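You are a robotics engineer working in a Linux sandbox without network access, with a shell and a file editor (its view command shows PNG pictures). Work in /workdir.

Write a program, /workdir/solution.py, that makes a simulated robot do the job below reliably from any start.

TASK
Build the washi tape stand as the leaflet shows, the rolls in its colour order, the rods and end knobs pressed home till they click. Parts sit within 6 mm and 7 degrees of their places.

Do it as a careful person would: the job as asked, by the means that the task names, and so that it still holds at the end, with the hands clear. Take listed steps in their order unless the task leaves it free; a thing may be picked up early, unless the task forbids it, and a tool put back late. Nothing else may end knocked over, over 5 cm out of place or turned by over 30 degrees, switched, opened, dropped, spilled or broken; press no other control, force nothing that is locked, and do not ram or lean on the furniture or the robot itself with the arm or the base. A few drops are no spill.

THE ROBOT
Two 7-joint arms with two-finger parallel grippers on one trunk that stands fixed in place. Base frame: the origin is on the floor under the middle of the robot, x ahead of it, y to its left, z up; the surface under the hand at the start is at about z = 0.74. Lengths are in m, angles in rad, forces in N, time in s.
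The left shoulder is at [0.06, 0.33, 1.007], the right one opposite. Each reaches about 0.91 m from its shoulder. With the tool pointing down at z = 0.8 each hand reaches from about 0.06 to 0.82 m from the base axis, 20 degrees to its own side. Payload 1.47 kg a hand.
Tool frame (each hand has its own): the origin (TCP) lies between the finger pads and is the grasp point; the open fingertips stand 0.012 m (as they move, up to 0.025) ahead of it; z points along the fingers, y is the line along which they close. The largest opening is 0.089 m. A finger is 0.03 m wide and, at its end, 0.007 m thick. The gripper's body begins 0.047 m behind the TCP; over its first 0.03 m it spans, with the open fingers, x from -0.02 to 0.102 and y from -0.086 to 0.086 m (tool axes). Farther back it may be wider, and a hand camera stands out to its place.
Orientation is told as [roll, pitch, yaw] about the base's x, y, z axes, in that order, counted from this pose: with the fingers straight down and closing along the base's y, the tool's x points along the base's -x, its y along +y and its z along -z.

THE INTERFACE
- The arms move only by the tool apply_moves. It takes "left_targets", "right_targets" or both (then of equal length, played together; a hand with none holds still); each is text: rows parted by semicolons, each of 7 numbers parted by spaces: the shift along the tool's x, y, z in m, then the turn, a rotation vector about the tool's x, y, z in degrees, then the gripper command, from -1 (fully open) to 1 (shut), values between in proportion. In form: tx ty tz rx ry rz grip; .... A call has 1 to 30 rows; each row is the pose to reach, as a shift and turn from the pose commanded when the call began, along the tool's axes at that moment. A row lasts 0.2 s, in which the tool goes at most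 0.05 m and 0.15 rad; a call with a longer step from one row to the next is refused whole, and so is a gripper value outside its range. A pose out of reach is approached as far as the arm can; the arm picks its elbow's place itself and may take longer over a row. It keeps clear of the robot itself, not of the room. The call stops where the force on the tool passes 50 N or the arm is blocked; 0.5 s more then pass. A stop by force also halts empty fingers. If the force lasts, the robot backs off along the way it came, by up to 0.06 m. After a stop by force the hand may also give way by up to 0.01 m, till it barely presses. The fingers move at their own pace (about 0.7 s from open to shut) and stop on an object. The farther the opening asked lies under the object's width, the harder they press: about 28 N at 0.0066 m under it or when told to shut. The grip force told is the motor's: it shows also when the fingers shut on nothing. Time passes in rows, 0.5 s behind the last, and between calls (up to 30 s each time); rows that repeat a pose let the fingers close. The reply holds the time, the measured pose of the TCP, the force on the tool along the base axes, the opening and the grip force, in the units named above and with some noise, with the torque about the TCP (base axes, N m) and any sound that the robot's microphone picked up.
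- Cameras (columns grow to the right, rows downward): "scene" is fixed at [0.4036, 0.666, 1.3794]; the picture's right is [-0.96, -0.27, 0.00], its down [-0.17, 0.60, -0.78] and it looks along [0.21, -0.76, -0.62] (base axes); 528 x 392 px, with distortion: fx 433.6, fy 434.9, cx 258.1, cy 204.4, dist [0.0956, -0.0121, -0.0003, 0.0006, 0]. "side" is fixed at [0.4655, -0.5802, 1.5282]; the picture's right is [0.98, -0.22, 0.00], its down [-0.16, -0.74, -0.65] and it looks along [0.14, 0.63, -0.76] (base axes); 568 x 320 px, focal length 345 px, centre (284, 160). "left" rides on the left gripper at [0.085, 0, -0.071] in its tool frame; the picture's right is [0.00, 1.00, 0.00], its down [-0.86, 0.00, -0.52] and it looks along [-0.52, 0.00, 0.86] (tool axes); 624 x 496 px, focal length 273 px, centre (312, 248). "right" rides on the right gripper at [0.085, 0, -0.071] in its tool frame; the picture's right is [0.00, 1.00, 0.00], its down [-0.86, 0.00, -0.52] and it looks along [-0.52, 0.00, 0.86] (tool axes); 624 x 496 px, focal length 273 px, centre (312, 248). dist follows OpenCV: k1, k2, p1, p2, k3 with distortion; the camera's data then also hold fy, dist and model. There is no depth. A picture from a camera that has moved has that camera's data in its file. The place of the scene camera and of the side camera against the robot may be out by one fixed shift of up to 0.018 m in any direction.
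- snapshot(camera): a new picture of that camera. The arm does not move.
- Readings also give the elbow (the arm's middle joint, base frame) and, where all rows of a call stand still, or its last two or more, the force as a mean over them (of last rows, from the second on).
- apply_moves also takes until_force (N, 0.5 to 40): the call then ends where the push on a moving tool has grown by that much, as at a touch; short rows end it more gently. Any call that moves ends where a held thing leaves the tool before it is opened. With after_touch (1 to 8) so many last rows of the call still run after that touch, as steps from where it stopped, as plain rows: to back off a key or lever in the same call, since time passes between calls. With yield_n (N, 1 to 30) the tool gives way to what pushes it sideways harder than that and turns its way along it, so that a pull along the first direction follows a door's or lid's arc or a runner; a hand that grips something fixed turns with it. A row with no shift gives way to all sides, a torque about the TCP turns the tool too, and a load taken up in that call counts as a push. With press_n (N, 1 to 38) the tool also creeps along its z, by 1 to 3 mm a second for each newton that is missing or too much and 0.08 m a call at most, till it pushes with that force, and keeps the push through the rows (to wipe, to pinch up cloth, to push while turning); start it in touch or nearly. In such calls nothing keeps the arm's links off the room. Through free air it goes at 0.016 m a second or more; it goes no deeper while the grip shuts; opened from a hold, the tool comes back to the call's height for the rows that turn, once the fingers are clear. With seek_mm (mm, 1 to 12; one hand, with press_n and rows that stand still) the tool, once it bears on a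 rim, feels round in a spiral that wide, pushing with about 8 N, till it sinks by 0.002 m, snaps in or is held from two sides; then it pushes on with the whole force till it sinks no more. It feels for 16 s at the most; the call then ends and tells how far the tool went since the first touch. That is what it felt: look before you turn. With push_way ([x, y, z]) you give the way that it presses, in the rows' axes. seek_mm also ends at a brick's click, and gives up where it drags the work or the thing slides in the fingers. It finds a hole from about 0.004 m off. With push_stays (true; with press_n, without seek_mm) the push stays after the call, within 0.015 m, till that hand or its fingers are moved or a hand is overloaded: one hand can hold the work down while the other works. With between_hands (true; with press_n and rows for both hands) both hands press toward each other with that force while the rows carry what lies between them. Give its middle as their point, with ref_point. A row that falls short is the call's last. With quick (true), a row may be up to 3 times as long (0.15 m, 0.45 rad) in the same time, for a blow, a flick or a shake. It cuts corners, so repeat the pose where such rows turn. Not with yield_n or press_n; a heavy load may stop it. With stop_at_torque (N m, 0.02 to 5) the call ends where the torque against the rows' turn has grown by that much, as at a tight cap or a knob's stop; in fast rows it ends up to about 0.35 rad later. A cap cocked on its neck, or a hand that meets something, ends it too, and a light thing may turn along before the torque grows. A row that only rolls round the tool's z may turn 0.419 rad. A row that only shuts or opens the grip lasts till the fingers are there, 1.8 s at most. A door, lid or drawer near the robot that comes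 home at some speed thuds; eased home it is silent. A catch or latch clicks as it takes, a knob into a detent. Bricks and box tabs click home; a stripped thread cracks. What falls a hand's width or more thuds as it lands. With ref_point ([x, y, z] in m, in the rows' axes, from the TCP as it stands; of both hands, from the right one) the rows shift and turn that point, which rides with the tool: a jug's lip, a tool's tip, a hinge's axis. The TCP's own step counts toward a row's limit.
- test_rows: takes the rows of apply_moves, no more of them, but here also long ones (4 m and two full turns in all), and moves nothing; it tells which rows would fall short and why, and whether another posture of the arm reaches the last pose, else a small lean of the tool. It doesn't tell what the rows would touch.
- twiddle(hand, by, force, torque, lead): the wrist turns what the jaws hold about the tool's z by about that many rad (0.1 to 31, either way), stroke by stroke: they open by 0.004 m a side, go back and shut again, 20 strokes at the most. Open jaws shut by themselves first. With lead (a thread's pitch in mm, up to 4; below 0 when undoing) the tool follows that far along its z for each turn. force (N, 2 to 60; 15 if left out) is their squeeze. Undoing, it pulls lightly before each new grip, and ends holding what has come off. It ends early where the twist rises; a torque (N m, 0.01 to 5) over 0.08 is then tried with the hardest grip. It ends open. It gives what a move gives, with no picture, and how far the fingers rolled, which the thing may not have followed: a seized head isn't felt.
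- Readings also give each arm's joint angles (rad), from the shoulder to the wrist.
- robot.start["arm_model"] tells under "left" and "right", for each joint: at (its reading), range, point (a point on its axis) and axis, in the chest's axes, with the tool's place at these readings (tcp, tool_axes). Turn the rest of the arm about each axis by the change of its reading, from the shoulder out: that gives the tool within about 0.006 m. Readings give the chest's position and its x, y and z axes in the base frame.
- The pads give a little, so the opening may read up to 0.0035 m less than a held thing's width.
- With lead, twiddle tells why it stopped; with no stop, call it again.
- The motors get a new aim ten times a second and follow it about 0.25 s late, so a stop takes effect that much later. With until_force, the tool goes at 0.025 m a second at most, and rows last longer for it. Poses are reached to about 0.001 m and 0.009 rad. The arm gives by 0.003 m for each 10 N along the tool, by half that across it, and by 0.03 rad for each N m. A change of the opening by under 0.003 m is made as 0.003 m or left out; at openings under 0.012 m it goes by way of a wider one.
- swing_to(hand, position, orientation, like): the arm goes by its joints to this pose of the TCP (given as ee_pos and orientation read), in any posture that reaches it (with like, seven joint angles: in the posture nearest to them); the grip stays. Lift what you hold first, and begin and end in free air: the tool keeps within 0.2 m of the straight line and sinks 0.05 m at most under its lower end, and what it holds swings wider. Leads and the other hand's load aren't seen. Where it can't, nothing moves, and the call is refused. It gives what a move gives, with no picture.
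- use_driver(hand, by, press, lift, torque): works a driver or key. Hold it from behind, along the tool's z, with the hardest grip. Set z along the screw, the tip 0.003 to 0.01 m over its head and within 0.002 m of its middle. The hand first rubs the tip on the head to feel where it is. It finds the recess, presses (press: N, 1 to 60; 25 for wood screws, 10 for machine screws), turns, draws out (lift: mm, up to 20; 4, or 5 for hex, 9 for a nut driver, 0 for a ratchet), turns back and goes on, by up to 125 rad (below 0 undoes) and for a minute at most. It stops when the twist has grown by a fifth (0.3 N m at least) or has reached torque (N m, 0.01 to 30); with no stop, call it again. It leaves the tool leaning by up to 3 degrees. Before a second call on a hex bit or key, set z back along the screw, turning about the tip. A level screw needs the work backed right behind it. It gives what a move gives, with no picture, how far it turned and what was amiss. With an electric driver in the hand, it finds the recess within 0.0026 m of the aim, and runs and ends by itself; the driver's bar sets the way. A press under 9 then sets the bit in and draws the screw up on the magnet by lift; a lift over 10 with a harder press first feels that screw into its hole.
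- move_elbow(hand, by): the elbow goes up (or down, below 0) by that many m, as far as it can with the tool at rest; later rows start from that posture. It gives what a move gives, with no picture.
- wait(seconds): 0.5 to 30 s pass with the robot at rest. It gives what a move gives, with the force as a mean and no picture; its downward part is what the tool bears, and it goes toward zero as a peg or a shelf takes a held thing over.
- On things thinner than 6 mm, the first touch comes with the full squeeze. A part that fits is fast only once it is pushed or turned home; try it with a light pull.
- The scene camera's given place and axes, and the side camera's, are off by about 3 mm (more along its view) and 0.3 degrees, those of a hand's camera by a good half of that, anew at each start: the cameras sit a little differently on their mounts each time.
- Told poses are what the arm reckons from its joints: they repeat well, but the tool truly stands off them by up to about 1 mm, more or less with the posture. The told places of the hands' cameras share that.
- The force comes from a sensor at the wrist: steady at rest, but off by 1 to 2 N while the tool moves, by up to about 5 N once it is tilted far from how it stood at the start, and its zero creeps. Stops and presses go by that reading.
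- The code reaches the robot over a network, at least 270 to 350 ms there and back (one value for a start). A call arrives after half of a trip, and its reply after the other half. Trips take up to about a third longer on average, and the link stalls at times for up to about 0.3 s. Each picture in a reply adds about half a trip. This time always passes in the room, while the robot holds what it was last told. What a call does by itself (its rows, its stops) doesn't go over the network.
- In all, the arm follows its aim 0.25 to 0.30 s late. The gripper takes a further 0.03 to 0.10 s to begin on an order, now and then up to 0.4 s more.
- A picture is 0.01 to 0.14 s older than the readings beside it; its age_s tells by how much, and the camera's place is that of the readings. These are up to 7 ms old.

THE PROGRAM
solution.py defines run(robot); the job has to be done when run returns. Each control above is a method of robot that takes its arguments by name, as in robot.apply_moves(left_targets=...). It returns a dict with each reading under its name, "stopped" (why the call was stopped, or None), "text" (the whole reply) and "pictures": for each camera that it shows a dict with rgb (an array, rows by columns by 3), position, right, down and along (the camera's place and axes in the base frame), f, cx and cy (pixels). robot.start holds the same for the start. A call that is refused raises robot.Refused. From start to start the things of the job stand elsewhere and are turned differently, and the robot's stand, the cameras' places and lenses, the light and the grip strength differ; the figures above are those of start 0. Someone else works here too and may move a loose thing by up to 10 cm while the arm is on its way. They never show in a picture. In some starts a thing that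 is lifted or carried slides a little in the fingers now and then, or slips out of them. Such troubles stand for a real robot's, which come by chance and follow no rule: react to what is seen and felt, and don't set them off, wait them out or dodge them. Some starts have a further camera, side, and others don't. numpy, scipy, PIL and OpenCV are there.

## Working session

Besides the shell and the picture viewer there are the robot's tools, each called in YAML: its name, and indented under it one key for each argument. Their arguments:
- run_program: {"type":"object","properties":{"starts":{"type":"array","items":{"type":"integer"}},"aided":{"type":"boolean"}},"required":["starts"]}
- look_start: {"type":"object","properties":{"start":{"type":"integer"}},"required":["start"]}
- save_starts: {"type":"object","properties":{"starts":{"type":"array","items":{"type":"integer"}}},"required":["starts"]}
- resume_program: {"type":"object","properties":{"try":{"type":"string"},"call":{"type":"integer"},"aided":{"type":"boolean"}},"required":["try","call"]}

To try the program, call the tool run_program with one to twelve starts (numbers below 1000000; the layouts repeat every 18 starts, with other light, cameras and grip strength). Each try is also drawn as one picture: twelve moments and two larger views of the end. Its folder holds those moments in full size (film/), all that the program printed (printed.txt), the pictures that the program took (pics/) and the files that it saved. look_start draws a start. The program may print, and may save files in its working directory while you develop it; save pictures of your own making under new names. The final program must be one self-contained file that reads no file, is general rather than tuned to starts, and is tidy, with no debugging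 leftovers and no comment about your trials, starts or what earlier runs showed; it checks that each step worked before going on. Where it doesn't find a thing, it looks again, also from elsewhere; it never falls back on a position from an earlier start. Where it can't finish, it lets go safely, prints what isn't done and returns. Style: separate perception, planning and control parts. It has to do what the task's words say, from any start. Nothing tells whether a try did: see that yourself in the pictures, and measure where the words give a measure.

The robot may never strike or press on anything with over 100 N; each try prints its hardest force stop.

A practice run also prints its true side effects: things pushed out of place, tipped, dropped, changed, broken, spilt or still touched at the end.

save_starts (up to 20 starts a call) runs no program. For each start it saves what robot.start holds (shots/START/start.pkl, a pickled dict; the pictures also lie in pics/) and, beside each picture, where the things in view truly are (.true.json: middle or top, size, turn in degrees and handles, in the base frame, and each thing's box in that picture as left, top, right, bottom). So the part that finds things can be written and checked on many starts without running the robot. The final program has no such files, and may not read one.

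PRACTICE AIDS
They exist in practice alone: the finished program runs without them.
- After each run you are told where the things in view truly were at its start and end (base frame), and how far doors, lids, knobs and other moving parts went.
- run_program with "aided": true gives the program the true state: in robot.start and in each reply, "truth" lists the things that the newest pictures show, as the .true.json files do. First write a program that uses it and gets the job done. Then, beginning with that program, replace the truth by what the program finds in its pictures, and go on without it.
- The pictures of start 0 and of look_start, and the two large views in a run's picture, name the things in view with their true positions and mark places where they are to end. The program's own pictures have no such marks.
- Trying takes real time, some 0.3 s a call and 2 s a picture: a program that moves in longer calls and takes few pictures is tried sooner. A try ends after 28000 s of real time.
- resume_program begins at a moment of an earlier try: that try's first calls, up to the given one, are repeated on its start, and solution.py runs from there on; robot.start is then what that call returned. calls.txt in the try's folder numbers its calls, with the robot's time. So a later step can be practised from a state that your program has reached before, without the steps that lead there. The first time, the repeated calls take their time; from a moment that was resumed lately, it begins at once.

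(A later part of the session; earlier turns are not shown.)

```bash
cd /workdir && cat src/a_geom.py src/b_parts.py src/c_hand.py
```

```text
"""Builds the washi tape stand: the upright, two rods, nine rolls in colour order and two end knobs.

The file has four parts: models (geometry, the parts, the robot), perception, planning and control.
The job itself, which strings them together, comes last.
"""
import warnings
from dataclasses import dataclass, replace
from functools import lru_cache
from itertools import product

import cv2
import numpy as np
from scipy.sparse.csgraph import dijkstra
from scipy.spatial import ConvexHull
from scipy.spatial.transform import Rotation

# ======================================================================================
# Models: geometry
# ======================================================================================

MM = 0.001
DEG = np.pi / 180
EX, EY, EZ = np.eye(3)
TOOL_DOWN = np.diag([-1.0, 1.0, -1.0])
HANDS = ("left", "right")


def other(hand):
    return HANDS[1 - HANDS.index(hand)]


def norm(v):
    return np.linalg.norm(v, axis=-1)


def unit(v):
    v = np.asarray(v, float)
    return v / np.maximum(norm(v), 1e-12)[..., None]


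def rot(vector):
    return Rotation.from_rotvec(vector).as_matrix()


def rotvec(matrix):
    return Rotation.from_matrix(matrix).as_rotvec()


def pose(position=(0, 0, 0), axes=np.eye(3)):
    T = np.eye(4)
    T[:3, :3], T[:3, 3] = axes, position
    return T


def inverse(T):
    return pose(-T[:3, :3].T @ T[:3, 3], T[:3, :3].T)


def apply(T, points):
    return np.asarray(points, float) @ T[:3, :3].T + T[:3, 3]


def shifted(T, shift):
    return pose(T[:3, 3] + shift, T[:3, :3])


def spin(angle):
    """The pose that is only a turn about z."""
    return pose(axes=rot(angle * EZ))


def axes_from(z, x):
    """Right-handed axes with the given z and an x as near as possible to the given one."""
    z = unit(z)
    x = unit(np.asarray(x, float) - z * (z @ x))
    return np.column_stack([x, np.cross(z, x), z])


def heading(angle):
    return np.array([np.cos(angle), np.sin(angle), 0.0])


def angle_between(a, b):
    return np.arctan2(norm(np.cross(a, b)), np.dot(a, b))


def turn_between(a, b):
    """The smallest rotation that takes direction a to direction b."""
    return rot(unit(np.cross(a, b)) * angle_between(a, b))


def blend(A, B, share):
    return pose(A[:3, 3] + share * (B[:3, 3] - A[:3, 3]),
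                A[:3, :3] @ rot(share * rotvec(A[:3, :3].T @ B[:3, :3])))


def gap(A, B):
    """Distance and angle between two poses."""
    return norm(A[:3, 3] - B[:3, 3]), norm(rotvec(A[:3, :3].T @ B[:3, :3]))


def circle(radius, z=0.0, count=40):
    angles = np.arange(count) * 2 * np.pi / count
    return np.column_stack([radius * np.cos(angles), radius * np.sin(angles), np.full(count, z)])


def grid(xs, ys, zs):
    return np.stack(np.meshgrid(xs, ys, zs, indexing="ij"), -1).reshape(-1, 3).astype(float)


def rectangle(xs, ys, z):
    return grid(xs, ys, [z])[[0, 1, 3, 2]]


def loop(points):
    """The segments (n x 2 x 3) of a closed line."""
    return np.stack([points, np.roll(points, -1, 0)], 1)


def struts(lower, upper):
    return np.stack([lower, upper], 1)


class Solid:
    """A convex body. A smooth one shows its outline wherever the line of sight grazes it."""

    def __init__(self, corners, smooth=False):
        hull = ConvexHull(corners)
        self.corners, self.smooth = hull.points[hull.vertices], smooth
        planes = np.unique(hull.equations.round(7), axis=0)
        self.normals, self.offsets = planes[:, :3], planes[:, 3]
        self.centre = (self.corners.max(0) + self.corners.min(0)) / 2
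        self.radius = norm(self.corners - self.centre).max()

    def distance(self, points):
        """How far the points lie outside; a little too small off corners, negative inside."""
        return (points @ self.normals.T + self.offsets).max(-1)

    def hides(self, eye, points, grow):
        slope = (points - eye) @ self.normals.T
        crossing = (grow - self.normals @ eye - self.offsets) / np.where(slope == 0, 1e-12, slope)
        return np.where(slope < 0, crossing, 0).max(1) < np.where(slope >= 0, crossing, 1).min(1)


def block(xs, ys, zs):
    return Solid(grid(xs, ys, zs) * MM)


def turned(*profile, count=40):
    """A body of revolution about z from (radius, z) pairs in mm."""
    return Solid(np.vstack([circle(r, z, count) for r, z in profile]) * MM, smooth=True)


class Shape:
    """Solids, the creases and colour borders on them (mm), and points that show their colour (mm)."""

    def __init__(self, solids, lines=(), skin=(), margin=0.0):
        self.solids, self.skin, self.margin = solids, np.reshape(skin, (-1, 3)) * MM, margin * MM
        pieces = [np.zeros((0, 2, 3))]
        for a, b in (segment for line in lines for segment in line):
            stops = np.linspace(a, b, int(norm(b - a) / 20) + 2) * MM
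            pieces.append(struts(stops[:-1], stops[1:]))
        self.lines = np.vstack(pieces)
        self.corners = np.vstack([solid.corners for solid in solids])
        self.centre = (self.corners.max(0) + self.corners.min(0)) / 2
        self.radius = norm(self.corners - self.centre).max()


@dataclass(eq=False)
class Thing:
    name: str
    shape: Shape
    pose: np.ndarray

    @property
    def centre(self):
        return apply(self.pose, self.shape.centre)

    def at(self, T):
        return Thing(self.name, self.shape, T)


def joined(things):
    """One shape made of several things."""
    return Shape([Solid(apply(thing.pose, solid.corners), solid.smooth) for thing in things for solid in thing.shape.solids],
                 [apply(thing.pose, thing.shape.lines) / MM for thing in things])


# ======================================================================================
# Models: the kit (sizes in mm)
# ======================================================================================

TABLE_Z = 0.74
BOARD_Z = TABLE_Z + 9 * MM
BOARD_HALF = np.array([0.15, 0.33])
LONG_ORDER = ("red", "orange", "yellow", "green", "blue", "purple")
SHORT_ORDER = ("pink", "teal", "black")
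ROD_LENGTH = {"long rod": 92.5, "short rod": 47.5}
HOLE_HEIGHT = {"long rod": 60.0, "short rod": 125.0}
ROD_RADIUS, TENON, PIN = 12.0, 12.0, 8.0
ROLL_RADIUS, BORE, ROLL_WIDTH = 22.0, 12.6, 15.0
KNOB_RADIUS, KNOB_HEIGHT, UPRIGHT_WIDTH = 16.8, 16.0, 50.0
SLOT_PLACE, SLOT_DEPTH, BASE_HEIGHT = 48.0, 24.0, 31.0
HOLDER_HEIGHT, POCKETS = 15.5, (-30.0, 30.0)
KNOBS = ("first knob", "second knob")


def rolls_before(name):
    """The rolls that go on to the same rod ahead of this one."""
    return next((order[:order.index(name)] for order in (LONG_ORDER, SHORT_ORDER) if name in order), ())


def box_lines(xs, ys, zs):
    lower, upper = rectangle(xs, ys, zs[0]), rectangle(xs, ys, zs[1])
    return [loop(lower), loop(upper), struts(lower, upper)]


def roll_shape():
    """Origin in the middle, z along the axis."""
    faces = (-ROLL_WIDTH / 2, ROLL_WIDTH / 2)
    return Shape([turned(*[(ROLL_RADIUS, z) for z in faces])],
                 [loop(circle(r, z)) for r in (ROLL_RADIUS, 14.4, BORE) for z in faces],
                 [circle(18, z, 24) for z in faces])


def rod_shape(length):
    """Origin at the shoulder, z from the tenon to the brass pin."""
    end = length + PIN
    solids = [turned((ROD_RADIUS, 0), (ROD_RADIUS, length - 2.5), (ROD_RADIUS - 2.5, length)),
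              turned((5.8, -TENON), (6.8, 1 - TENON), (6.8, 2)),
              turned((4.9, length - 2), (4.9, end - 1), (3.9, end))]
    lines = [circle(ROD_RADIUS, 0), circle(ROD_RADIUS, length - 2.5), circle(4.9, length)]
    return Shape(solids, map(loop, lines), [circle(ROD_RADIUS, z, 10) for z in np.linspace(5, length - 7, 6)])


def knob_shape():
    """Origin in the middle of the face with the hole, z toward the dome."""
    profile = [(KNOB_RADIUS - 1, 0), (KNOB_RADIUS, 1), (KNOB_RADIUS, 13.5), (14.9, 15.75), (11, KNOB_HEIGHT)]
    return Shape([turned(*profile)], skin=[circle(r, z, 12) for r, z in ((4, KNOB_HEIGHT), (11, KNOB_HEIGHT), (KNOB_RADIUS, 6))])


def upright_shape():
    """Origin in the middle of the tapered foot, z up its length; the holes open toward -y."""
    arc = np.linspace(0, np.pi / 2, 7)
    side = np.vstack([(23.2, 0), (25, 3), np.column_stack([13 + 12 * np.cos(arc), 142.8 + 12 * np.sin(arc)])])
    x, z = np.vstack([side, side[::-1] * (-1, 1)]).T
    faces = [np.column_stack([x, y * np.where(z > 0, 8, 6.2), z]) for y in (-1, 1)]
    rings = [circle(r)[:, [0, 2, 1]] + (0, -8, level) for r in (7.1, 9.2) for level in HOLE_HEIGHT.values()]
    return Shape([Solid(np.vstack(faces) * MM, smooth=True)], map(loop, faces + rings),
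                 grid((-17, 17), (-8, 8), np.linspace(12, 138, 10)))


def base_shape():
    """Origin in the middle of the underside; the slot lies toward +y."""
    sizes = (-50, 50), (-80, 80), (0, BASE_HEIGHT)
    slot = rectangle((-25.3, 25.3), (SLOT_PLACE - 8.25, SLOT_PLACE + 8.25), BASE_HEIGHT)
    return Shape([block(*sizes)], box_lines(*sizes) + [loop(slot)],
                 grid(np.linspace(-40, 40, 5), (-70, -45, -20, 5, 28, 69), [BASE_HEIGHT]))


def holder_shape():
    """The block on the board in which a rod may stand."""
    sizes = (-20, 20), (-55, 55), (0, HOLDER_HEIGHT)
    return Shape([block(*sizes)], box_lines(*sizes), grid((-14, 14), np.linspace(-45, 45, 7), [HOLDER_HEIGHT]))


def leaflet_shape():
    """The leaning sheet and its prop; origin under the middle of its lower edge."""
    sheet = np.array([(0, -210, 1), (0, 210, 1), (138, 210, 264), (138, -210, 264)], float)
    return Shape([Solid(np.vstack([sheet, grid((2, 193), (-210, 210), [0])]) * MM)], [loop(sheet)], margin=5)


ROLL, KNOB, UPRIGHT, BASE = roll_shape(), knob_shape(), upright_shape(), base_shape()
RODS = {name: rod_shape(length) for name, length in ROD_LENGTH.items()}
BOARD = Shape([block((-150, 150), (-330, 330), (-9, 0))], [loop(rectangle((-150, 150), (-330, 330), 0))])
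TABLE = Shape([block((-600, 1500), (-1200, 1200), (-50, 0))])
CLUTTER = Shape([block((-250, 600), (side * 465, side * 1000), (-9, 110)) for side in (-1, 1)])


# ======================================================================================
# Models: the robot (sizes in mm)
# ======================================================================================

WIDEST = 0.0888


def fingertip_z(opening):
    """How far ahead of the TCP the fingers end: they swing forward as they close."""
    return (np.sqrt(55 ** 2 - (opening / MM / 2 - 8.94) ** 2) - 30.04) * MM


def finger_outline():
    """The straight edges of the open fingers that stand free against the room in the hand's own camera."""
    inner, lines = WIDEST / MM / 2, []
    for s in (-1, 1):
        lines += [[(-14.4, s * inner, -20), (-14.4, s * inner, 6)],
                  [(-9, s * inner, 10.95), (10, s * inner, 10.95)],
                  [(15, s * (inner + 2.8), 10.75), (15, s * (inner + 6.2), 10.75)],
                  [(15, s * (inner + 7.5), 9), (15, s * (inner + 7.5), -3)],
                  [(15, s * (inner + 8.4), -9), (15, s * (inner + 8.4), -25)]]
    return Shape([block((-20, 26), (-52, 52), (-100, -60))], [np.array(lines)])


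def slab(xs, *outline):
    """The convex body with the given (y, z) outline, between two values of x."""
    return Solid(np.array([(x, y, z) for x in xs for y, z in outline], float) * MM)


def palm_solids():
    camera = [(x, y, z) for x, z in ((72, -74), (99, -59), (113, -81), (86, -96)) for y in (-14, 14)]
    stalk = [(x, y, z) for x, z in ((30, -112), (74, -78), (86, -94), (36, -128)) for y in (-12, 12)]
    body = np.vstack([grid((-20, 26), (-52, 52), [-47]), grid((-37, 37), (-52, 52), (-110, -150))])
    return [Solid(body * MM), block((-57, -30), (-18, 18), (-114, -78)), Solid(np.array(stalk) * MM),
            Solid(np.array(camera) * MM), turned((50, -150), (55, -160), (45, -185), (42, -292), count=10)]


PALM = palm_solids()


def hand_shape(opening, whole=True):
    """The gripper in the tool frame; without `whole`, only what its own camera can see of it."""
    return hand_at(int(round(max(opening, 0) / MM)), whole)


@lru_cache(maxsize=None)
def hand_at(opening, whole):
    inner, tip, solids = opening / 2, fingertip_z(opening * MM) / MM, []
    for s in (-1, 1):
        pad = [(0, 0), (7.5, 0), (9, -20), (10, -38), (0, -38)]
        shank = [(2, -36), (18, -34), (34, -56), (30, -68), (8, -52)]
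        knuckle = [(20, -56), (47, -66), (44, -86)]
        for xs, outline in (((-15, 15), pad), ((-15, 15), shank), ((-8, 8), knuckle)):
            corners = [(s * (inner + y), tip + z) for y, z in outline]
            solids.append(slab(xs, *corners, *[(s * 40, -110), (s * 56, -110)] * (outline is knuckle)))
    return Shape(solids + (PALM if whole else PALM[:1]))
```

```bash
cd /workdir && cat src/d_kin.py src/e_fit.py src/f_find.py
```

```text
class Arm:
    """Forward and inverse kinematics of one arm, for many postures at once."""

    def __init__(self, start, hand):
        model = start["arm_model"][hand]
        chest = pose(start["chest position"], np.array(start["chest axes"]).T)
        self.rest = np.array(model["at"])
        self.low, self.high = np.array(model["range"]).T
        self.points = apply(chest, model["point"])
        self.axes = unit(np.array(model["axis"]) @ chest[:3, :3].T)
        axes = np.array(model["tool_axes"])
        self.tool = chest @ pose(model["tcp"], axes_from(axes[2], axes[0]))
        self.cross = np.array([np.cross(np.eye(3), a) for a in self.axes])

    def forward(self, q):
        """Tool poses, joint points and joint axes for the postures q (n x 7)."""
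        q = np.atleast_2d(q)
        R, t = np.tile(np.eye(3), (len(q), 1, 1)), np.zeros((len(q), 3))
        points, axes = np.empty((2, len(q), 7, 3))
        for j, K in enumerate(self.cross):
            points[:, j], axes[:, j] = R @ self.points[j] + t, R @ self.axes[j]
            angle = (q[:, j] - self.rest[j])[:, None, None]
            R = R @ (np.eye(3) + np.sin(angle) * K + (1 - np.cos(angle)) * (K @ K))
            t = points[:, j] - R @ self.points[j]
        T = np.tile(np.eye(4), (len(q), 1, 1))
        T[:, :3, :3], T[:, :3, 3] = R @ self.tool[:3, :3], R @ self.tool[:3, 3] + t
        return T, points, axes

    @staticmethod
    def jacobian(T, points, axes):
        linear = np.cross(axes, T[:, None, :3, 3] - points)
        return np.concatenate([linear, 0.25 * axes], 2).transpose(0, 2, 1)

    def solve(self, targets, seeds, rounds=40, margin=0.08):
        """Postures near the seeds that reach the targets, and which of them do."""
        q = np.array(np.atleast_2d(seeds), float)
        targets = np.broadcast_to(targets, (len(q), 4, 4))
        for step in range(rounds + 1):
            T, points, axes = self.forward(q)
            turn = Rotation.from_matrix(targets[:, :3, :3] @ T[:, :3, :3].transpose(0, 2, 1)).as_rotvec()
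            error = np.concatenate([targets[:, :3, 3] - T[:, :3, 3], 0.25 * turn], 1)
            size = np.linalg.norm(error, axis=1)
            if step == rounds or size.max() < 2e-5:
                return q, size < 3e-4
            J = self.jacobian(T, points, axes)
            damping = (1e-5 + 0.03 * size ** 2)[:, None, None] * np.eye(6)
            dq = (J.transpose(0, 2, 1) @ np.linalg.solve(J @ J.transpose(0, 2, 1) + damping, error[..., None]))[..., 0]
            q += dq / np.maximum(1, np.abs(dq).max(1, keepdims=True) / 0.5)
            q[:, ::2] = (q[:, ::2] + np.pi) % (2 * np.pi) - np.pi
            q = np.clip(q, self.low + margin, self.high - margin)

    def agility(self, q):
        """The smallest singular value of the Jacobian: near zero, the arm cannot move freely."""
        return np.linalg.svd(self.jacobian(*self.forward(q)), compute_uv=False)[:, -1]

    def room(self, q):
        """How far the tightest joint is from its end."""
        return np.minimum(q - self.low, self.high - q).min(-1)

# ======================================================================================
# Perception: fitting shapes to the edges in pictures
# ======================================================================================

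class View:
    """One picture of a hand camera, with the camera's pose and the things that may block its sight."""

    def __init__(self, picture, T, screens=()):
        self.rgb = cv2.GaussianBlur(np.asarray(picture["rgb"], np.float32), (0, 0), 0.6)
        self.f, self.middle = picture["f"], np.array([picture["cx"], picture["cy"]])
        self.size = np.array(self.rgb.shape[1::-1])
        self.pose, self.screens = T, list(screens)

    def project(self, points):
        """Pixel places and depths of points in the base frame."""
        local = (points - self.pose[:3, 3]) @ self.pose[:3, :3]
        return self.middle + self.f * local[..., :2] / np.maximum(local[..., 2:], 5 * MM), local[..., 2]

    def sample(self, pixels, image=None):
        flat = (pixels.reshape(-1, pixels.shape[-2], 2) - 0.5).astype(np.float32)
        values = cv2.remap(self.rgb if image is None else image, flat, None, cv2.INTER_LINEAR,
                           borderMode=cv2.BORDER_REPLICATE)
        return values.reshape(pixels.shape[:-1] + values.shape[2:])

    def sees(self, points, own=None, others=()):
        """Which points are in the picture and hidden neither by their own thing nor by others."""
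        pixels, depth = self.project(points)
        seen = (depth > 15 * MM) & (pixels > 4).all(-1) & (pixels < self.size - 4).all(-1)
        eye = self.pose[:3, 3]
        blockers = [(thing, 1.0 * MM) for thing in [*self.screens, *others]] + [(own, -0.15 * MM)] * (own is not None)
        for thing, grow in blockers:
            back = inverse(thing.pose)
            local_eye, local = apply(back, eye), apply(back, points)
            rays = unit(local - local_eye)
            for solid in thing.shape.solids:
                near = seen & (norm(np.cross(rays, solid.centre - local_eye)) < solid.radius + 2 * MM)
                if near.any():
                    seen[near] = ~solid.hides(local_eye, local[near], grow)
        return seen

    def outline(self, thing, others=(), spacing=2.5):
        """Evenly spread points (in the thing's frame) on its visible edges, with the edges' normals in the picture."""
        segments = [thing.shape.lines]
        for solid in thing.shape.solids:
            pixels, depth = self.project(apply(thing.pose, solid.corners))
            if solid.smooth and depth.min() > 10 * MM:
                segments.append(loop(solid.corners[cv2.convexHull(pixels.astype(np.float32), returnPoints=False)[:, 0]]))
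        segments = np.vstack(segments)
        pixels, depth = self.project(apply(thing.pose, segments))
        keep = (depth.min(1) > 10 * MM) & (pixels.max(1) > 0).all(1) & (pixels.min(1) < self.size).all(1)
        segments, runs = segments[keep], pixels[keep, 1] - pixels[keep, 0]
        if not keep.any():
            return np.zeros((0, 3)), np.zeros((0, 2))
        lengths = norm(runs)
        ends = np.cumsum(lengths)
        stops = np.arange(spacing / 2, ends[-1], max(spacing, ends[-1] / 900))
        index = np.searchsorted(ends, stops)
        share = ((ends[index] - stops) / lengths[index])[:, None]
        points = share * segments[index, 0] + (1 - share) * segments[index, 1]
        seen = self.sees(apply(thing.pose, points), thing, others)
        return points[seen], unit(runs[index][seen])[:, ::-1] * (1, -1)

    def edges_near(self, pixels, normals, reach):
        """For each pixel, the offset along its normal to the likeliest edge, and that edge's contrast (0 to 1)."""
        offsets = np.arange(-np.ceil(1.5 * reach) - 1.5, np.ceil(1.5 * reach) + 1.6, 0.5)
        lines = pixels[:, None] + offsets[:, None] * normals[:, None]
        along = (normals[:, ::-1] * (1, -1))[:, None]
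        colours = sum(self.sample(lines + step * along) for step in (-1, 0, 1)) / 3
        change = norm(colours[:, 3:] - colours[:, :-3])
        before, here, after = change[:, :-2], change[:, 1:-1], change[:, 2:]
        places = offsets[1:-4] + 0.75 + 0.25 * (after - before) / np.maximum(2 * here - before - after, 1e-6)
        share = here / (colours[:, 4:-1].mean(2) + colours[:, 1:-4].mean(2) + 60)
        contrast = np.where((here >= before) & (here > after), np.clip((share - 0.012) / (share + 0.05), 0, 1), 0)
        best = (contrast * np.exp(-0.5 * np.minimum((places / reach) ** 2, 50))).argmax(1)
        rows = np.arange(len(pixels))
        return np.where(contrast[rows, best] > 0, places[rows, best], 0), contrast[rows, best]


@dataclass
class Fit:
    pose: np.ndarray
    support: float
    count: int


def looseness(shift, turn):
    """How far a pose may be off: shifts in mm and turns in degrees, along and about three axes."""
    return np.concatenate([np.broadcast_to(shift, 3) * MM, np.broadcast_to(turn, 3) * DEG])


def fit_pose(thing, views, slack, axes=np.eye(3), others=(), reaches=(6, 4, 2.5, 1.5, 1, 1), pivot=None):
    """Moves the thing, within the slack (told in the given axes), till its edges lie on those in the views.

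    The support is the share of the visible edge points that end on an edge in a picture.
    """
    pivot = thing.centre if pivot is None else pivot
    state, support, count = np.zeros(6), 0.0, 0

    def moved():
        turn = rot(axes @ state[3:])
        return pose(pivot + axes @ state[:3] - turn @ pivot, turn) @ thing.pose

    for reach in reaches:
        T, rows, misses, weights = moved(), [], [], []
        for view in views:
            points, normals = view.outline(thing.at(T), others)
            if len(points) == 0:
                continue
            points = apply(T, points)
            pixels, depth = view.project(points)
            offset, contrast = view.edges_near(pixels, normals, reach)
            inward = -(normals * (pixels - view.middle)).sum(1) / view.f
            pull = (np.column_stack([normals, inward]) * (view.f / depth)[:, None]) @ view.pose[:3, :3].T
            lever = points - pivot - axes @ state[:3]
            rows.append(np.hstack([pull @ axes, np.cross(lever, pull) @ axes]) * slack)
            misses.append(offset)
            weights.append(contrast)
        if not rows:
            return Fit(thing.pose, 0.0, 0)
        J, miss, contrast = np.vstack(rows), np.concatenate(misses), np.concatenate(weights)
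        step = np.zeros(6)
        for width in (1.0, 0.7, 0.5, 0.4):
            weight = 0.5 * contrast / (1 + ((miss - J @ step) / (width * reach)) ** 2) ** 2 / max(reach / 2, 1) ** 2
            step = np.linalg.solve(J.T @ (weight[:, None] * J) + np.eye(6), J.T @ (weight * miss) - state / slack)
        state = state + step * slack
        support = np.mean(np.minimum(contrast / 0.3, 1) * np.exp(-0.5 * ((miss - J @ step) / 0.7) ** 2))
        count = len(miss)
    return Fit(moved(), support, count)


# ======================================================================================
# Perception: finding the parts
# ======================================================================================

# Colours as (red, green, blue) over the board's grey, with their spread in tint and in log brightness.
PALETTE = {
    "red": ((1.78, 0.75, 0.74), 0.045, 0.5), "orange": ((1.92, 1.12, 0.59), 0.035, 0.5),
    "yellow": ((2.06, 1.81, 0.76), 0.04, 0.5), "green": ((0.87, 1.39, 0.82), 0.05, 0.5),
    "teal": ((0.56, 1.41, 1.40), 0.05, 0.5), "blue": ((0.70, 0.98, 1.56), 0.05, 0.5),
    "purple": ((1.05, 0.74, 1.34), 0.05, 0.5), "pink": ((2.01, 1.43, 1.65), 0.03, 0.4),
    "black": ((0.58, 0.56, 0.56), 0.03, 0.22), "grey": ((0.97, 0.97, 0.97), 0.02, 0.2),
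    "white": ((1.90, 1.85, 1.78), 0.02, 0.22), "wood": ((1.42, 1.08, 0.75), 0.025, 0.4),
    "table": ((1.55, 1.31, 1.00), 0.015, 0.25),
}


def tint(rgb):
    """Red against green, green against blue, and log brightness."""
    rgb = np.asarray(rgb, np.float32)
    total = rgb.sum(-1) + 0.03
    return (rgb[..., 0] - rgb[..., 1]) / total, (rgb[..., 1] - rgb[..., 2]) / total, np.log(total)


def cover(view, things, grow=0.0):
    """The pixels that the things take up."""
    mask = np.zeros(view.rgb.shape[:2], np.uint8)
    for thing in things:
        for solid in thing.shape.solids:
            points = solid.corners + grow * unit(solid.corners - solid.centre)
            if not solid.smooth:
                points = np.linspace(points[:, None], points[None], 12).reshape(-1, 3)
            pixels, depth = view.project(apply(thing.pose, points))
            if (depth > 10 * MM).sum() > 2:
                cv2.fillConvexPoly(mask, cv2.convexHull(pixels[depth > 10 * MM].astype(np.int32)), 1)
    return mask > 0


def colours_at(view, points):
    points = points[view.sees(points)]
    return view.sample(view.project(points)[0][None])[0] if len(points) else np.zeros((0, 3))


def board_spots(board, xs=np.linspace(-0.14, 0.14, 29), ys=np.linspace(-0.32, 0.32, 65), z=0.0):
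    return apply(board.pose, grid(xs, ys, [z]))


def colour_cast(views, board):
    """The tint that one camera gives to the grey board."""
    grey = np.median(np.vstack([colours_at(view, board_spots(board)) for view in views]), 0)
    return grey / grey.mean()


def classify(view, board, cast):
    """Gives the view, for each colour of the palette, a picture of how likely each pixel has it."""
    bare = colours_at(view, board_spots(board)) / cast
    red, blue, _ = tint(bare)
    bare = bare[np.hypot(red, blue) < 0.025]
    level = np.percentile(bare, 45) if len(bare) > 12 else 0.75 * np.median(view.rgb)
    rgb = view.rgb / np.float32(cast * level)
    palette = dict(PALETTE)
    rim = np.vstack([colours_at(view, board_spots(board, xs=(-0.17, 0.16), z=-9 * MM)),
                     colours_at(view, board_spots(board, ys=(-0.38, -0.35, 0.35, 0.38), z=-9 * MM))]) / (cast * level)
    rim = rim[tint(rim)[1] > 0.04]
    if len(rim) > 20:
        palette["table"] = (np.median(rim, 0), *palette["table"][1:])
    features, odds = tint(rgb), {}
    for name, (colour, spread, range_) in palette.items():
        red, blue, light = (a - b for a, b in zip(features, tint(colour)))
        odds[name] = (1 + ((red ** 2 + blue ** 2) / spread ** 2 + (light / range_) ** 2) / 8) ** -5.5 / (spread * range_)
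    on_board = cover(view, [board])
    odds["wood"] = odds["wood"] + odds["table"] * on_board
    odds["table"] = odds["table"] * ~on_board
    total = sum(odds.values()) + 1e-4
    view.likely = {name: (value / total).astype(np.float32) for name, value in odds.items()}


@dataclass
class Stance:
    """One way in which a part rests: its pose over a spot, the height of its telling section, and its turns."""
    rest: np.ndarray
    level: float
    turns: np.ndarray
    flips: tuple = (0.0,)


@dataclass
class Kind:
    shape: Shape
    colour: str
    stances: list
    cell: float = 2 * MM
    bore: float = 0.0


def half_turn(step):
    return np.arange(0, 180, step) * DEG


def rod_kind(name):
    length = ROD_LENGTH[name] * MM
    lying = Stance(pose((-length / 2, 0, 12 * MM), axes_from(EX, EZ)), 12 * MM, half_turn(12), (0, np.pi))
    return Kind(RODS[name], "wood", [lying])


KINDS = {colour: Kind(ROLL, colour, [Stance(pose((0, 0, 7.5 * MM)), 14 * MM, [0])], bore=BORE * MM)
         for colour in LONG_ORDER + SHORT_ORDER}
KINDS.update({
    "board": Kind(BOARD, "grey", [Stance(pose(), -1 * MM, np.arange(-24, 25, 3) * DEG)], 5 * MM),
    "leaflet": Kind(leaflet_shape(), "white", [Stance(pose(), 3 * MM, np.arange(-24, 25, 3) * DEG)], 5 * MM),
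    "base": Kind(BASE, "wood", [Stance(pose(), 30 * MM, half_turn(6), (0, np.pi))]),
    "holder": Kind(holder_shape(), "wood", [Stance(pose(), 14 * MM, half_turn(6))]),
    "upright": Kind(UPRIGHT, "white", [Stance(pose((-77 * MM, 0, 8 * MM), axes_from(EX, -EY)), 15 * MM,
                                              half_turn(5), (0, np.pi))]),
    "long rod": rod_kind("long rod"), "short rod": rod_kind("short rod"),
    "first knob": Kind(KNOB, "wood", [Stance(pose(), 12 * MM, [0])]),
})
KINDS["second knob"] = KINDS["first knob"]


def evidence(views, colour, cells, known):
    """For each cell, from -1 to 1, whether the views show the colour there; 0 where none sees it."""
    total, weight = np.zeros((2, *cells.shape[:2]))
    for view in views:
        pixels, depth = view.project(cells)
        free = np.float32(~cover(view, [*view.screens, *known], 2 * MM))
        free[[0, -1]], free[:, [0, -1]] = 0, 0
        eye = view.pose[:3, 3] - cells
        share = view.sample(pixels, free) * (depth > 0.02) * np.maximum(eye[..., 2], 0) / norm(eye) ** 3
        total += share * (2 * view.sample(pixels, view.likely[colour]) - 1)
        weight += share
    return np.float32(total / (weight + 0.05))


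def stencil(kind, stance, turn):
    """Weights that add up the part's section and take off a band around it."""
    cell = kind.cell
    reach = np.ceil(norm(apply(stance.rest, kind.shape.corners)[:, :2]).max() / cell) + 6
    steps = np.arange(-reach, reach + 1) * cell
    points = apply(inverse(spin(turn) @ stance.rest), grid(steps, steps, [stance.level]))
    outside = np.min([solid.distance(points) for solid in kind.shape.solids], 0)
    outside = np.maximum(outside, kind.bore - norm(points[:, :2])) if kind.bore else outside
    inside, band = outside < -0.5 * MM, (outside > 1.5 * cell) & (outside < 5 * cell)
    return np.float32(inside / inside.sum() - band / band.sum()).reshape(len(steps), -1)


def candidates(kind, views, area, known, board=None, count=3):
    """The best places of a kind within the area (two corners), as (stance, pose of the spot), by colour alone."""
    xs, ys = (np.arange(low, high, kind.cell) for low, high in zip(*area))
    found = []
    for stance in kind.stances:
        cells = grid(xs, ys, [BOARD_Z + stance.level]).reshape(len(xs), len(ys), 3)
        if board is not None:
            outside = (np.abs(apply(inverse(board.pose), cells)[..., :2]) - BOARD_HALF).max(-1)
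            cells[..., 2] -= (BOARD_Z - TABLE_Z) * np.clip(outside / 0.02, 0, 1)
        shown = evidence(views, kind.colour, cells, known)
        scores = np.array([cv2.filter2D(shown, -1, stencil(kind, stance, turn), borderType=cv2.BORDER_CONSTANT)
                           for turn in stance.turns])
        best = scores.max(0)
        for _ in range(count):
            i, j = np.unravel_index(best.argmax(), best.shape)
            if best[i, j] < 0.55:
                break
            spot = pose((xs[i], ys[j], BOARD_Z)) @ spin(stance.turns[scores[:, i, j].argmax()])
            found.append((best[i, j], stance, spot))
            best[norm(cells[..., :2] - (xs[i], ys[j])) < 14 * MM] = 0
    top = max([score for score, _, _ in found], default=0)
    return [(stance, spot) for score, stance, spot in found if score > 0.55 * top]


def beyond_edge(board, point):
    """How far a point lies outside the board (negative: on it), and the way out."""
    local = apply(inverse(board.pose), point)[:2]
    excess = np.abs(local) - BOARD_HALF
    axis = excess.argmax()
    return excess[axis], board.pose[:3, axis] * np.sign(local[axis])


FLAT, LEANING = looseness((8, 8, 1), (1.5, 1.5, 10)), looseness((8, 8, 3), 10)


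def resting(thing, board):
    """The poses, each with its slack, that a thing seen over a spot may have: on the board, the table or both."""
    outside, out = beyond_edge(board, thing.centre)
    reach = ((apply(thing.pose, thing.shape.solids[0].corners) - thing.centre) @ out).max()
    ways = [(thing.pose, FLAT)] if outside < 8 * MM else []
    lowered = shifted(thing.pose, (TABLE_Z - BOARD_Z) * EZ)
    if outside > reach - 8 * MM:
        ways.append((lowered, FLAT))
    if -8 * MM < outside < reach + 5 * MM:
        lean = rot(np.cross(EZ, out) * np.arctan2(BOARD_Z - TABLE_Z, reach + np.clip(outside, 0, reach)))
        heel = np.append((thing.centre + reach * out)[:2], TABLE_Z)
        ways.append((pose(heel - lean @ heel, lean) @ lowered, LEANING))
    return ways


def colour_share(thing, colour, views, known):
    """How much of the thing's visible surface has the colour, and how much of its surface was seen."""
    points, shares = apply(thing.pose, thing.shape.skin), [np.zeros(0)]
    for view in views:
        seen = points[view.sees(points, thing, known)]
        if len(seen):
            shares.append(view.sample(view.project(seen)[0][None], view.likely[colour])[0])
    shares = np.concatenate(shares)
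    return (shares.mean() if len(shares) else 0.0), len(shares) / max(len(points), 1)


def sharpest(views, point, count=4):
    """The views that show a point best."""
    def rank(view):
        pixel, depth = view.project(point)
        inside = depth > 0.02 and (pixel > 10).all() and (pixel < view.size - 10).all()
        return norm(view.pose[:3, 3] - point) + 0.5 * (not view.sees(point[None])[0]) + 5 * (not inside)
    return [view for view in sorted(views, key=rank)[:count] if rank(view) < 5]


def appraise(thing, slack, views, known, reaches=(6, 4, 2.5, 1.5, 1)):
    """Fits a guess to the pictures; gives the fitted thing and how well edges and colour agree with it."""
    views = sharpest(views, thing.centre)
    fit = fit_pose(thing, views, slack, others=known, reaches=reaches)
    thing = thing.at(fit.pose)
    if len(thing.shape.skin) == 0:
        return thing, fit.support
    share, seen = colour_share(thing, KINDS[thing.name].colour, views, known)
    return thing, fit.support * min(share / 0.7, 1) * min(seen / 0.2, 1)


def levelled(thing, guess, views, known):
    """The thing fitted once more, with the height and the level of the guess, which rests flat."""
    axes = rot(rotvec(thing.pose[:3, :3] @ guess.pose[:3, :3].T) * EZ) @ guess.pose[:3, :3]
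    thing = thing.at(pose(np.append(thing.centre[:2], guess.centre[2]) - axes @ thing.shape.centre, axes))
    slack = looseness((3, 3, 0.002), (0.002, 0.002, 3))
    return thing.at(fit_pose(thing, sharpest(views, thing.centre), slack, others=known, reaches=(4, 3, 2, 2)).pose)


def best_guess(name, guesses, views, known):
    """Of the guessed poses, each with its slack, the one that fits best and its merit; or (None, 0)."""
    kind, best = KINDS[name], (None, 0.0)
    reaches = (6, 4, 2.5, 1.5, 1) if kind.cell < 3 * MM else (14, 10, 6, 4, 2, 1.5)
    for T, slack in guesses:
        guess = Thing(name, kind.shape, T)
        thing, merit = appraise(guess, slack, views, known, reaches)
        if merit > best[1]:
            best = (levelled(thing, guess, views, known) if slack is FLAT else thing), merit
    return best


def locate(name, views, area, known, board, guesses=()):
    """The likeliest pose of a part in the area and its merit, or (None, 0)."""
    kind, guesses = KINDS[name], list(guesses)
    for stance, spot in candidates(kind, views, area, known, board):
        for flip in stance.flips:
            guesses += resting(Thing(name, kind.shape, spot @ spin(flip) @ stance.rest), board)
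    if name in RODS:
        guesses += [(holder.pose @ pose((0, pocket * MM, (HOLDER_HEIGHT + 0.5) * MM)), looseness(1.5, 2))
                    for holder in known if holder.name == "holder" for pocket in POCKETS]
    if name == "leaflet":
        guesses = [(T @ pose((0, side, 0)), slack) for T, slack in guesses[:1] for side in np.arange(-5, 6) * 0.02]
    return best_guess(name, guesses, views, known)


def find_board(views):
    """The grey board on the wooden table, and how well its edges agree with the views."""
    for view in views:
        red, blue, light = tint(view.rgb / np.median(view.rgb))
        view.likely = {"grey": np.float32((red + blue < 0.05) & (light < np.log(3.0)))}
    guesses = candidates(KINDS["board"], views, ((0.0, -0.8), (1.1, 0.8)), [], count=1)
    if not guesses:
        return None, 0.0
    board = Thing("board", BOARD, guesses[0][1])
    fit = fit_pose(board, views, looseness((10, 10, 0.2), (0.02, 0.02, 3)), reaches=(12, 8, 5, 3, 2, 1.5))
    return board.at(fit.pose), fit.support
```

```bash
cd /workdir && cat src/g_scene.py
```

```text
# ======================================================================================
# Perception: the cameras and what is known of the scene
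# ======================================================================================

TRUSTED = 0.42
LOOSE_PARTS = ("upright", *LONG_ORDER, *SHORT_ORDER, *RODS, *KNOBS)


def straightened(picture):
    """The picture without lens distortion."""
    if picture.get("dist") is None:
        return picture
    f, cx, cy = picture["f"], picture["cx"] - 0.5, picture["cy"] - 0.5
    lens, ideal = (np.array([[f, 0, cx], [0, fy, cy], [0, 0, 1.0]]) for fy in (picture.get("fy", f), f))
    return {**picture, "rgb": cv2.undistort(np.asarray(picture["rgb"]), lens, np.array(picture["dist"]), None, ideal)}


@dataclass
class Shot:
    """A picture with the state of the hands when it was taken."""
    hand: str
    picture: dict
    tool: np.ndarray
    screens: list


class Camera:
    """How a camera sits on its hand, and how it tints colours."""

    def __init__(self, picture, tool):
        told = pose(picture["position"], axes_from(np.array(picture["along"]), picture["right"]))
        self.mount, self.cast = inverse(tool) @ told, None

    def calibrate(self, shots):
        """Finds the true mount from where the wide open fingers show."""
        views = [View(straightened(shot.picture), self.mount) for shot in shots]
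        fit = fit_pose(Thing("fingers", finger_outline(), pose()), views, looseness(2.5, 0.2),
                       reaches=(14, 10, 7, 4, 2.5, 1.5, 1, 1), pivot=self.mount[:3, 3])
        if fit.support > 0.6:
            self.mount = inverse(fit.pose) @ self.mount


def slack_of(thing):
    """How loosely to look for a thing that was seen before: one that rests flat will do so still."""
    return FLAT if np.abs(thing.pose[2, :3]).max() > np.cos(0.2 * DEG) else LEANING


def square(point, reach):
    return point[:2] - reach, point[:2] + reach


def measure_load(load, tool, view):
    """The held part's pose in the tool frame as the hand's own camera sees it, or None.

    Between flat fingers it can only shift along them and turn about the line in which they close.
    """
    view.screens = [screen for screen in view.screens if screen.name != load.name]
    slack, best = looseness((4, 0.5, 4), (0.7, 8, 0.7)), Fit(load.pose, 0.0, 0)
    pivot = apply(tool, (0, 0, 0.012))
    slips = sorted(product((0, -8, 8), (0, -8, 8), (0, -18, 18)), key=np.count_nonzero)
    for along, across, turn in slips:
        slip = pose((across * MM, 0, (12 + along) * MM), rot(turn * DEG * EY)) @ pose((0, 0, -0.012))
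        fit = fit_pose(load.at(tool @ slip @ load.pose), [view], slack, tool[:3, :3],
                       reaches=(14, 10, 7, 4, 2.5, 1.5, 1, 1), pivot=pivot)
        best = max(best, fit, key=lambda fit: fit.support * (fit.count > 60))
        if best.support > 0.62:
            break
    view.screens.append(load.at(best.pose))
    return load.at(inverse(tool) @ best.pose) if best.support > 0.35 else None


class Scene:
    """Where everything is: fixtures, loose parts, and the parts that are already on the stand."""

    def __init__(self, cameras):
        self.cameras, self.things = cameras, {}
        self.mounted = {"base": pose()}

    def __getitem__(self, name):
        return self.things[name]

    def put(self, thing):
        self.things[thing.name] = thing

    def apart_from(self, *names):
        return [thing for name, thing in self.things.items() if name not in (*names, "board")]

    def view(self, shot):
        camera = self.cameras[shot.hand]
        view = View(straightened(shot.picture), shot.tool @ camera.mount, shot.screens)
        if camera.cast is not None:
            classify(view, self["board"], camera.cast)
        return view

    def take_in_fixtures(self, shots):
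        """Finds the board, the leaflet, the base and the holder; tells whether all were found."""
        views = [self.view(shot) for shot in shots]
        board, support = find_board(views)
        if support < 0.3:
            return False
        self.put(board)
        for hand, camera in self.cameras.items():
            camera.cast = colour_cast([view for view, shot in zip(views, shots) if shot.hand == hand], board)
        views, middle = [self.view(shot) for shot in shots], board.centre[:2]
        for name, low, high in (("leaflet", (0.1, -0.45), (0.45, 0.45)), ("base", -BOARD_HALF, BOARD_HALF),
                                ("holder", -BOARD_HALF, BOARD_HALF)):
            thing, merit = locate(name, views, (middle + low, middle + high), self.apart_from(name), board)
            if merit < 0.3:
                return False
            self.put(thing)
        return True

    def work_area(self):
        return square(self["board"].centre, BOARD_HALF + (0.1, 0.16))

    def in_sight(self, thing, views):
        skin, others = apply(thing.pose, thing.shape.skin), self.apart_from(thing.name)
        return max(view.sees(skin, thing, others).mean() for view in views) > 0.22

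    def find(self, name, views, least=TRUSTED):
        """Looks for a part in the views, first near its last place; tells whether it is there."""
        searches = [(self.work_area(), [])]
        if name in self.things:
            last = self[name]
            searches.insert(0, (square(last.centre, last.shape.radius + 0.03), [(last.pose, slack_of(last))]))
        best = (None, 0.0)
        for area, guesses in searches:
            found = locate(name, views, area, self.apart_from(name), self["board"], guesses)
            best = max(best, found, key=lambda result: result[1])
            if best[1] > least + 0.1:
                break
        if best[1] > least:
            self.put(best[0])
        return best[1] > least

    def review(self, views, near=None, spare=()):
        """Brings the places of loose parts up to date where the views show them well."""
        for name in LOOSE_PARTS:
            thing = self.things.get(name)
            if name in (*self.mounted, *spare) or thing is None or (near is not None and norm(thing.centre - near) > 0.2):
                continue
            merit = 0.0
            if self.in_sight(thing, views):
                thing, merit = best_guess(name, [(thing.pose, slack_of(thing))], views, self.apart_from(name))
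            if merit > TRUSTED + 0.1:
                self.put(thing)
            else:
                self.find(name, views, TRUSTED + 0.15)

    def mount(self, seat):
        """Takes a part to be in its seat. A roll pushes those before it along the rod."""
        place = self.mounted[seat.host] @ seat.place
        for count, colour in enumerate(reversed(rolls_before(seat.part)), 1):
            self.mounted[colour] = place @ pose((0, 0, -count * ROLL_WIDTH * MM))
        self.mounted[seat.part] = place
        self.place_stand(self["base"].pose)

    def place_stand(self, base):
        for name, place in self.mounted.items():
            self.put(Thing(name, KINDS[name].shape, base @ place))

    def measure_stand(self, view):
        """Fits the stand as built so far to a close view; tells whether it is about where it was."""
        firm = [name for name in self.mounted if KINDS[name].shape is not ROLL]
        stand = Thing("stand", joined([self[name].at(self.mounted[name]) for name in firm]), self["base"].pose)
        fit = fit_pose(stand, [view], looseness((5, 5, 1), (0.05, 0.05, 3)), others=self.apart_from(*firm),
                       reaches=(12, 8, 6, 4, 2.5, 2))
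        if fit.support > 0.3:
            self.place_stand(pose(np.append(fit.pose[:2, 3], BOARD_Z), axes_from(EZ, fit.pose[:3, 0])))
        return fit.support > 0.3

    def measure_seat(self, seat, view):
        """The pose that the part is to have in its seat, from a close view of the seat's mouth; or None."""
        if not self.measure_stand(view):
            return None
        host = self[seat.host]
        mouth = apply(host.pose @ seat.place, (0, 0, seat.nose + seat.depth))
        fit = fit_pose(host, [view], looseness(1.5, 0.5), others=self.apart_from(seat.host), reaches=(5, 4, 2.5, 1.5, 1, 1),
                       pivot=mouth)
        return fit.pose @ seat.place if fit.support > 0.3 else None

    def shows_mounted(self, name, view):
        """Whether the view shows the part on the stand."""
        self.measure_stand(view)
        thing, merit = appraise(self[name], looseness(3, 3), [view], self.apart_from(name), (10, 7, 4, 2.5, 1.5, 1))
        return merit > 0.3 and norm(thing.centre - self[name].centre) < 8 * MM
```

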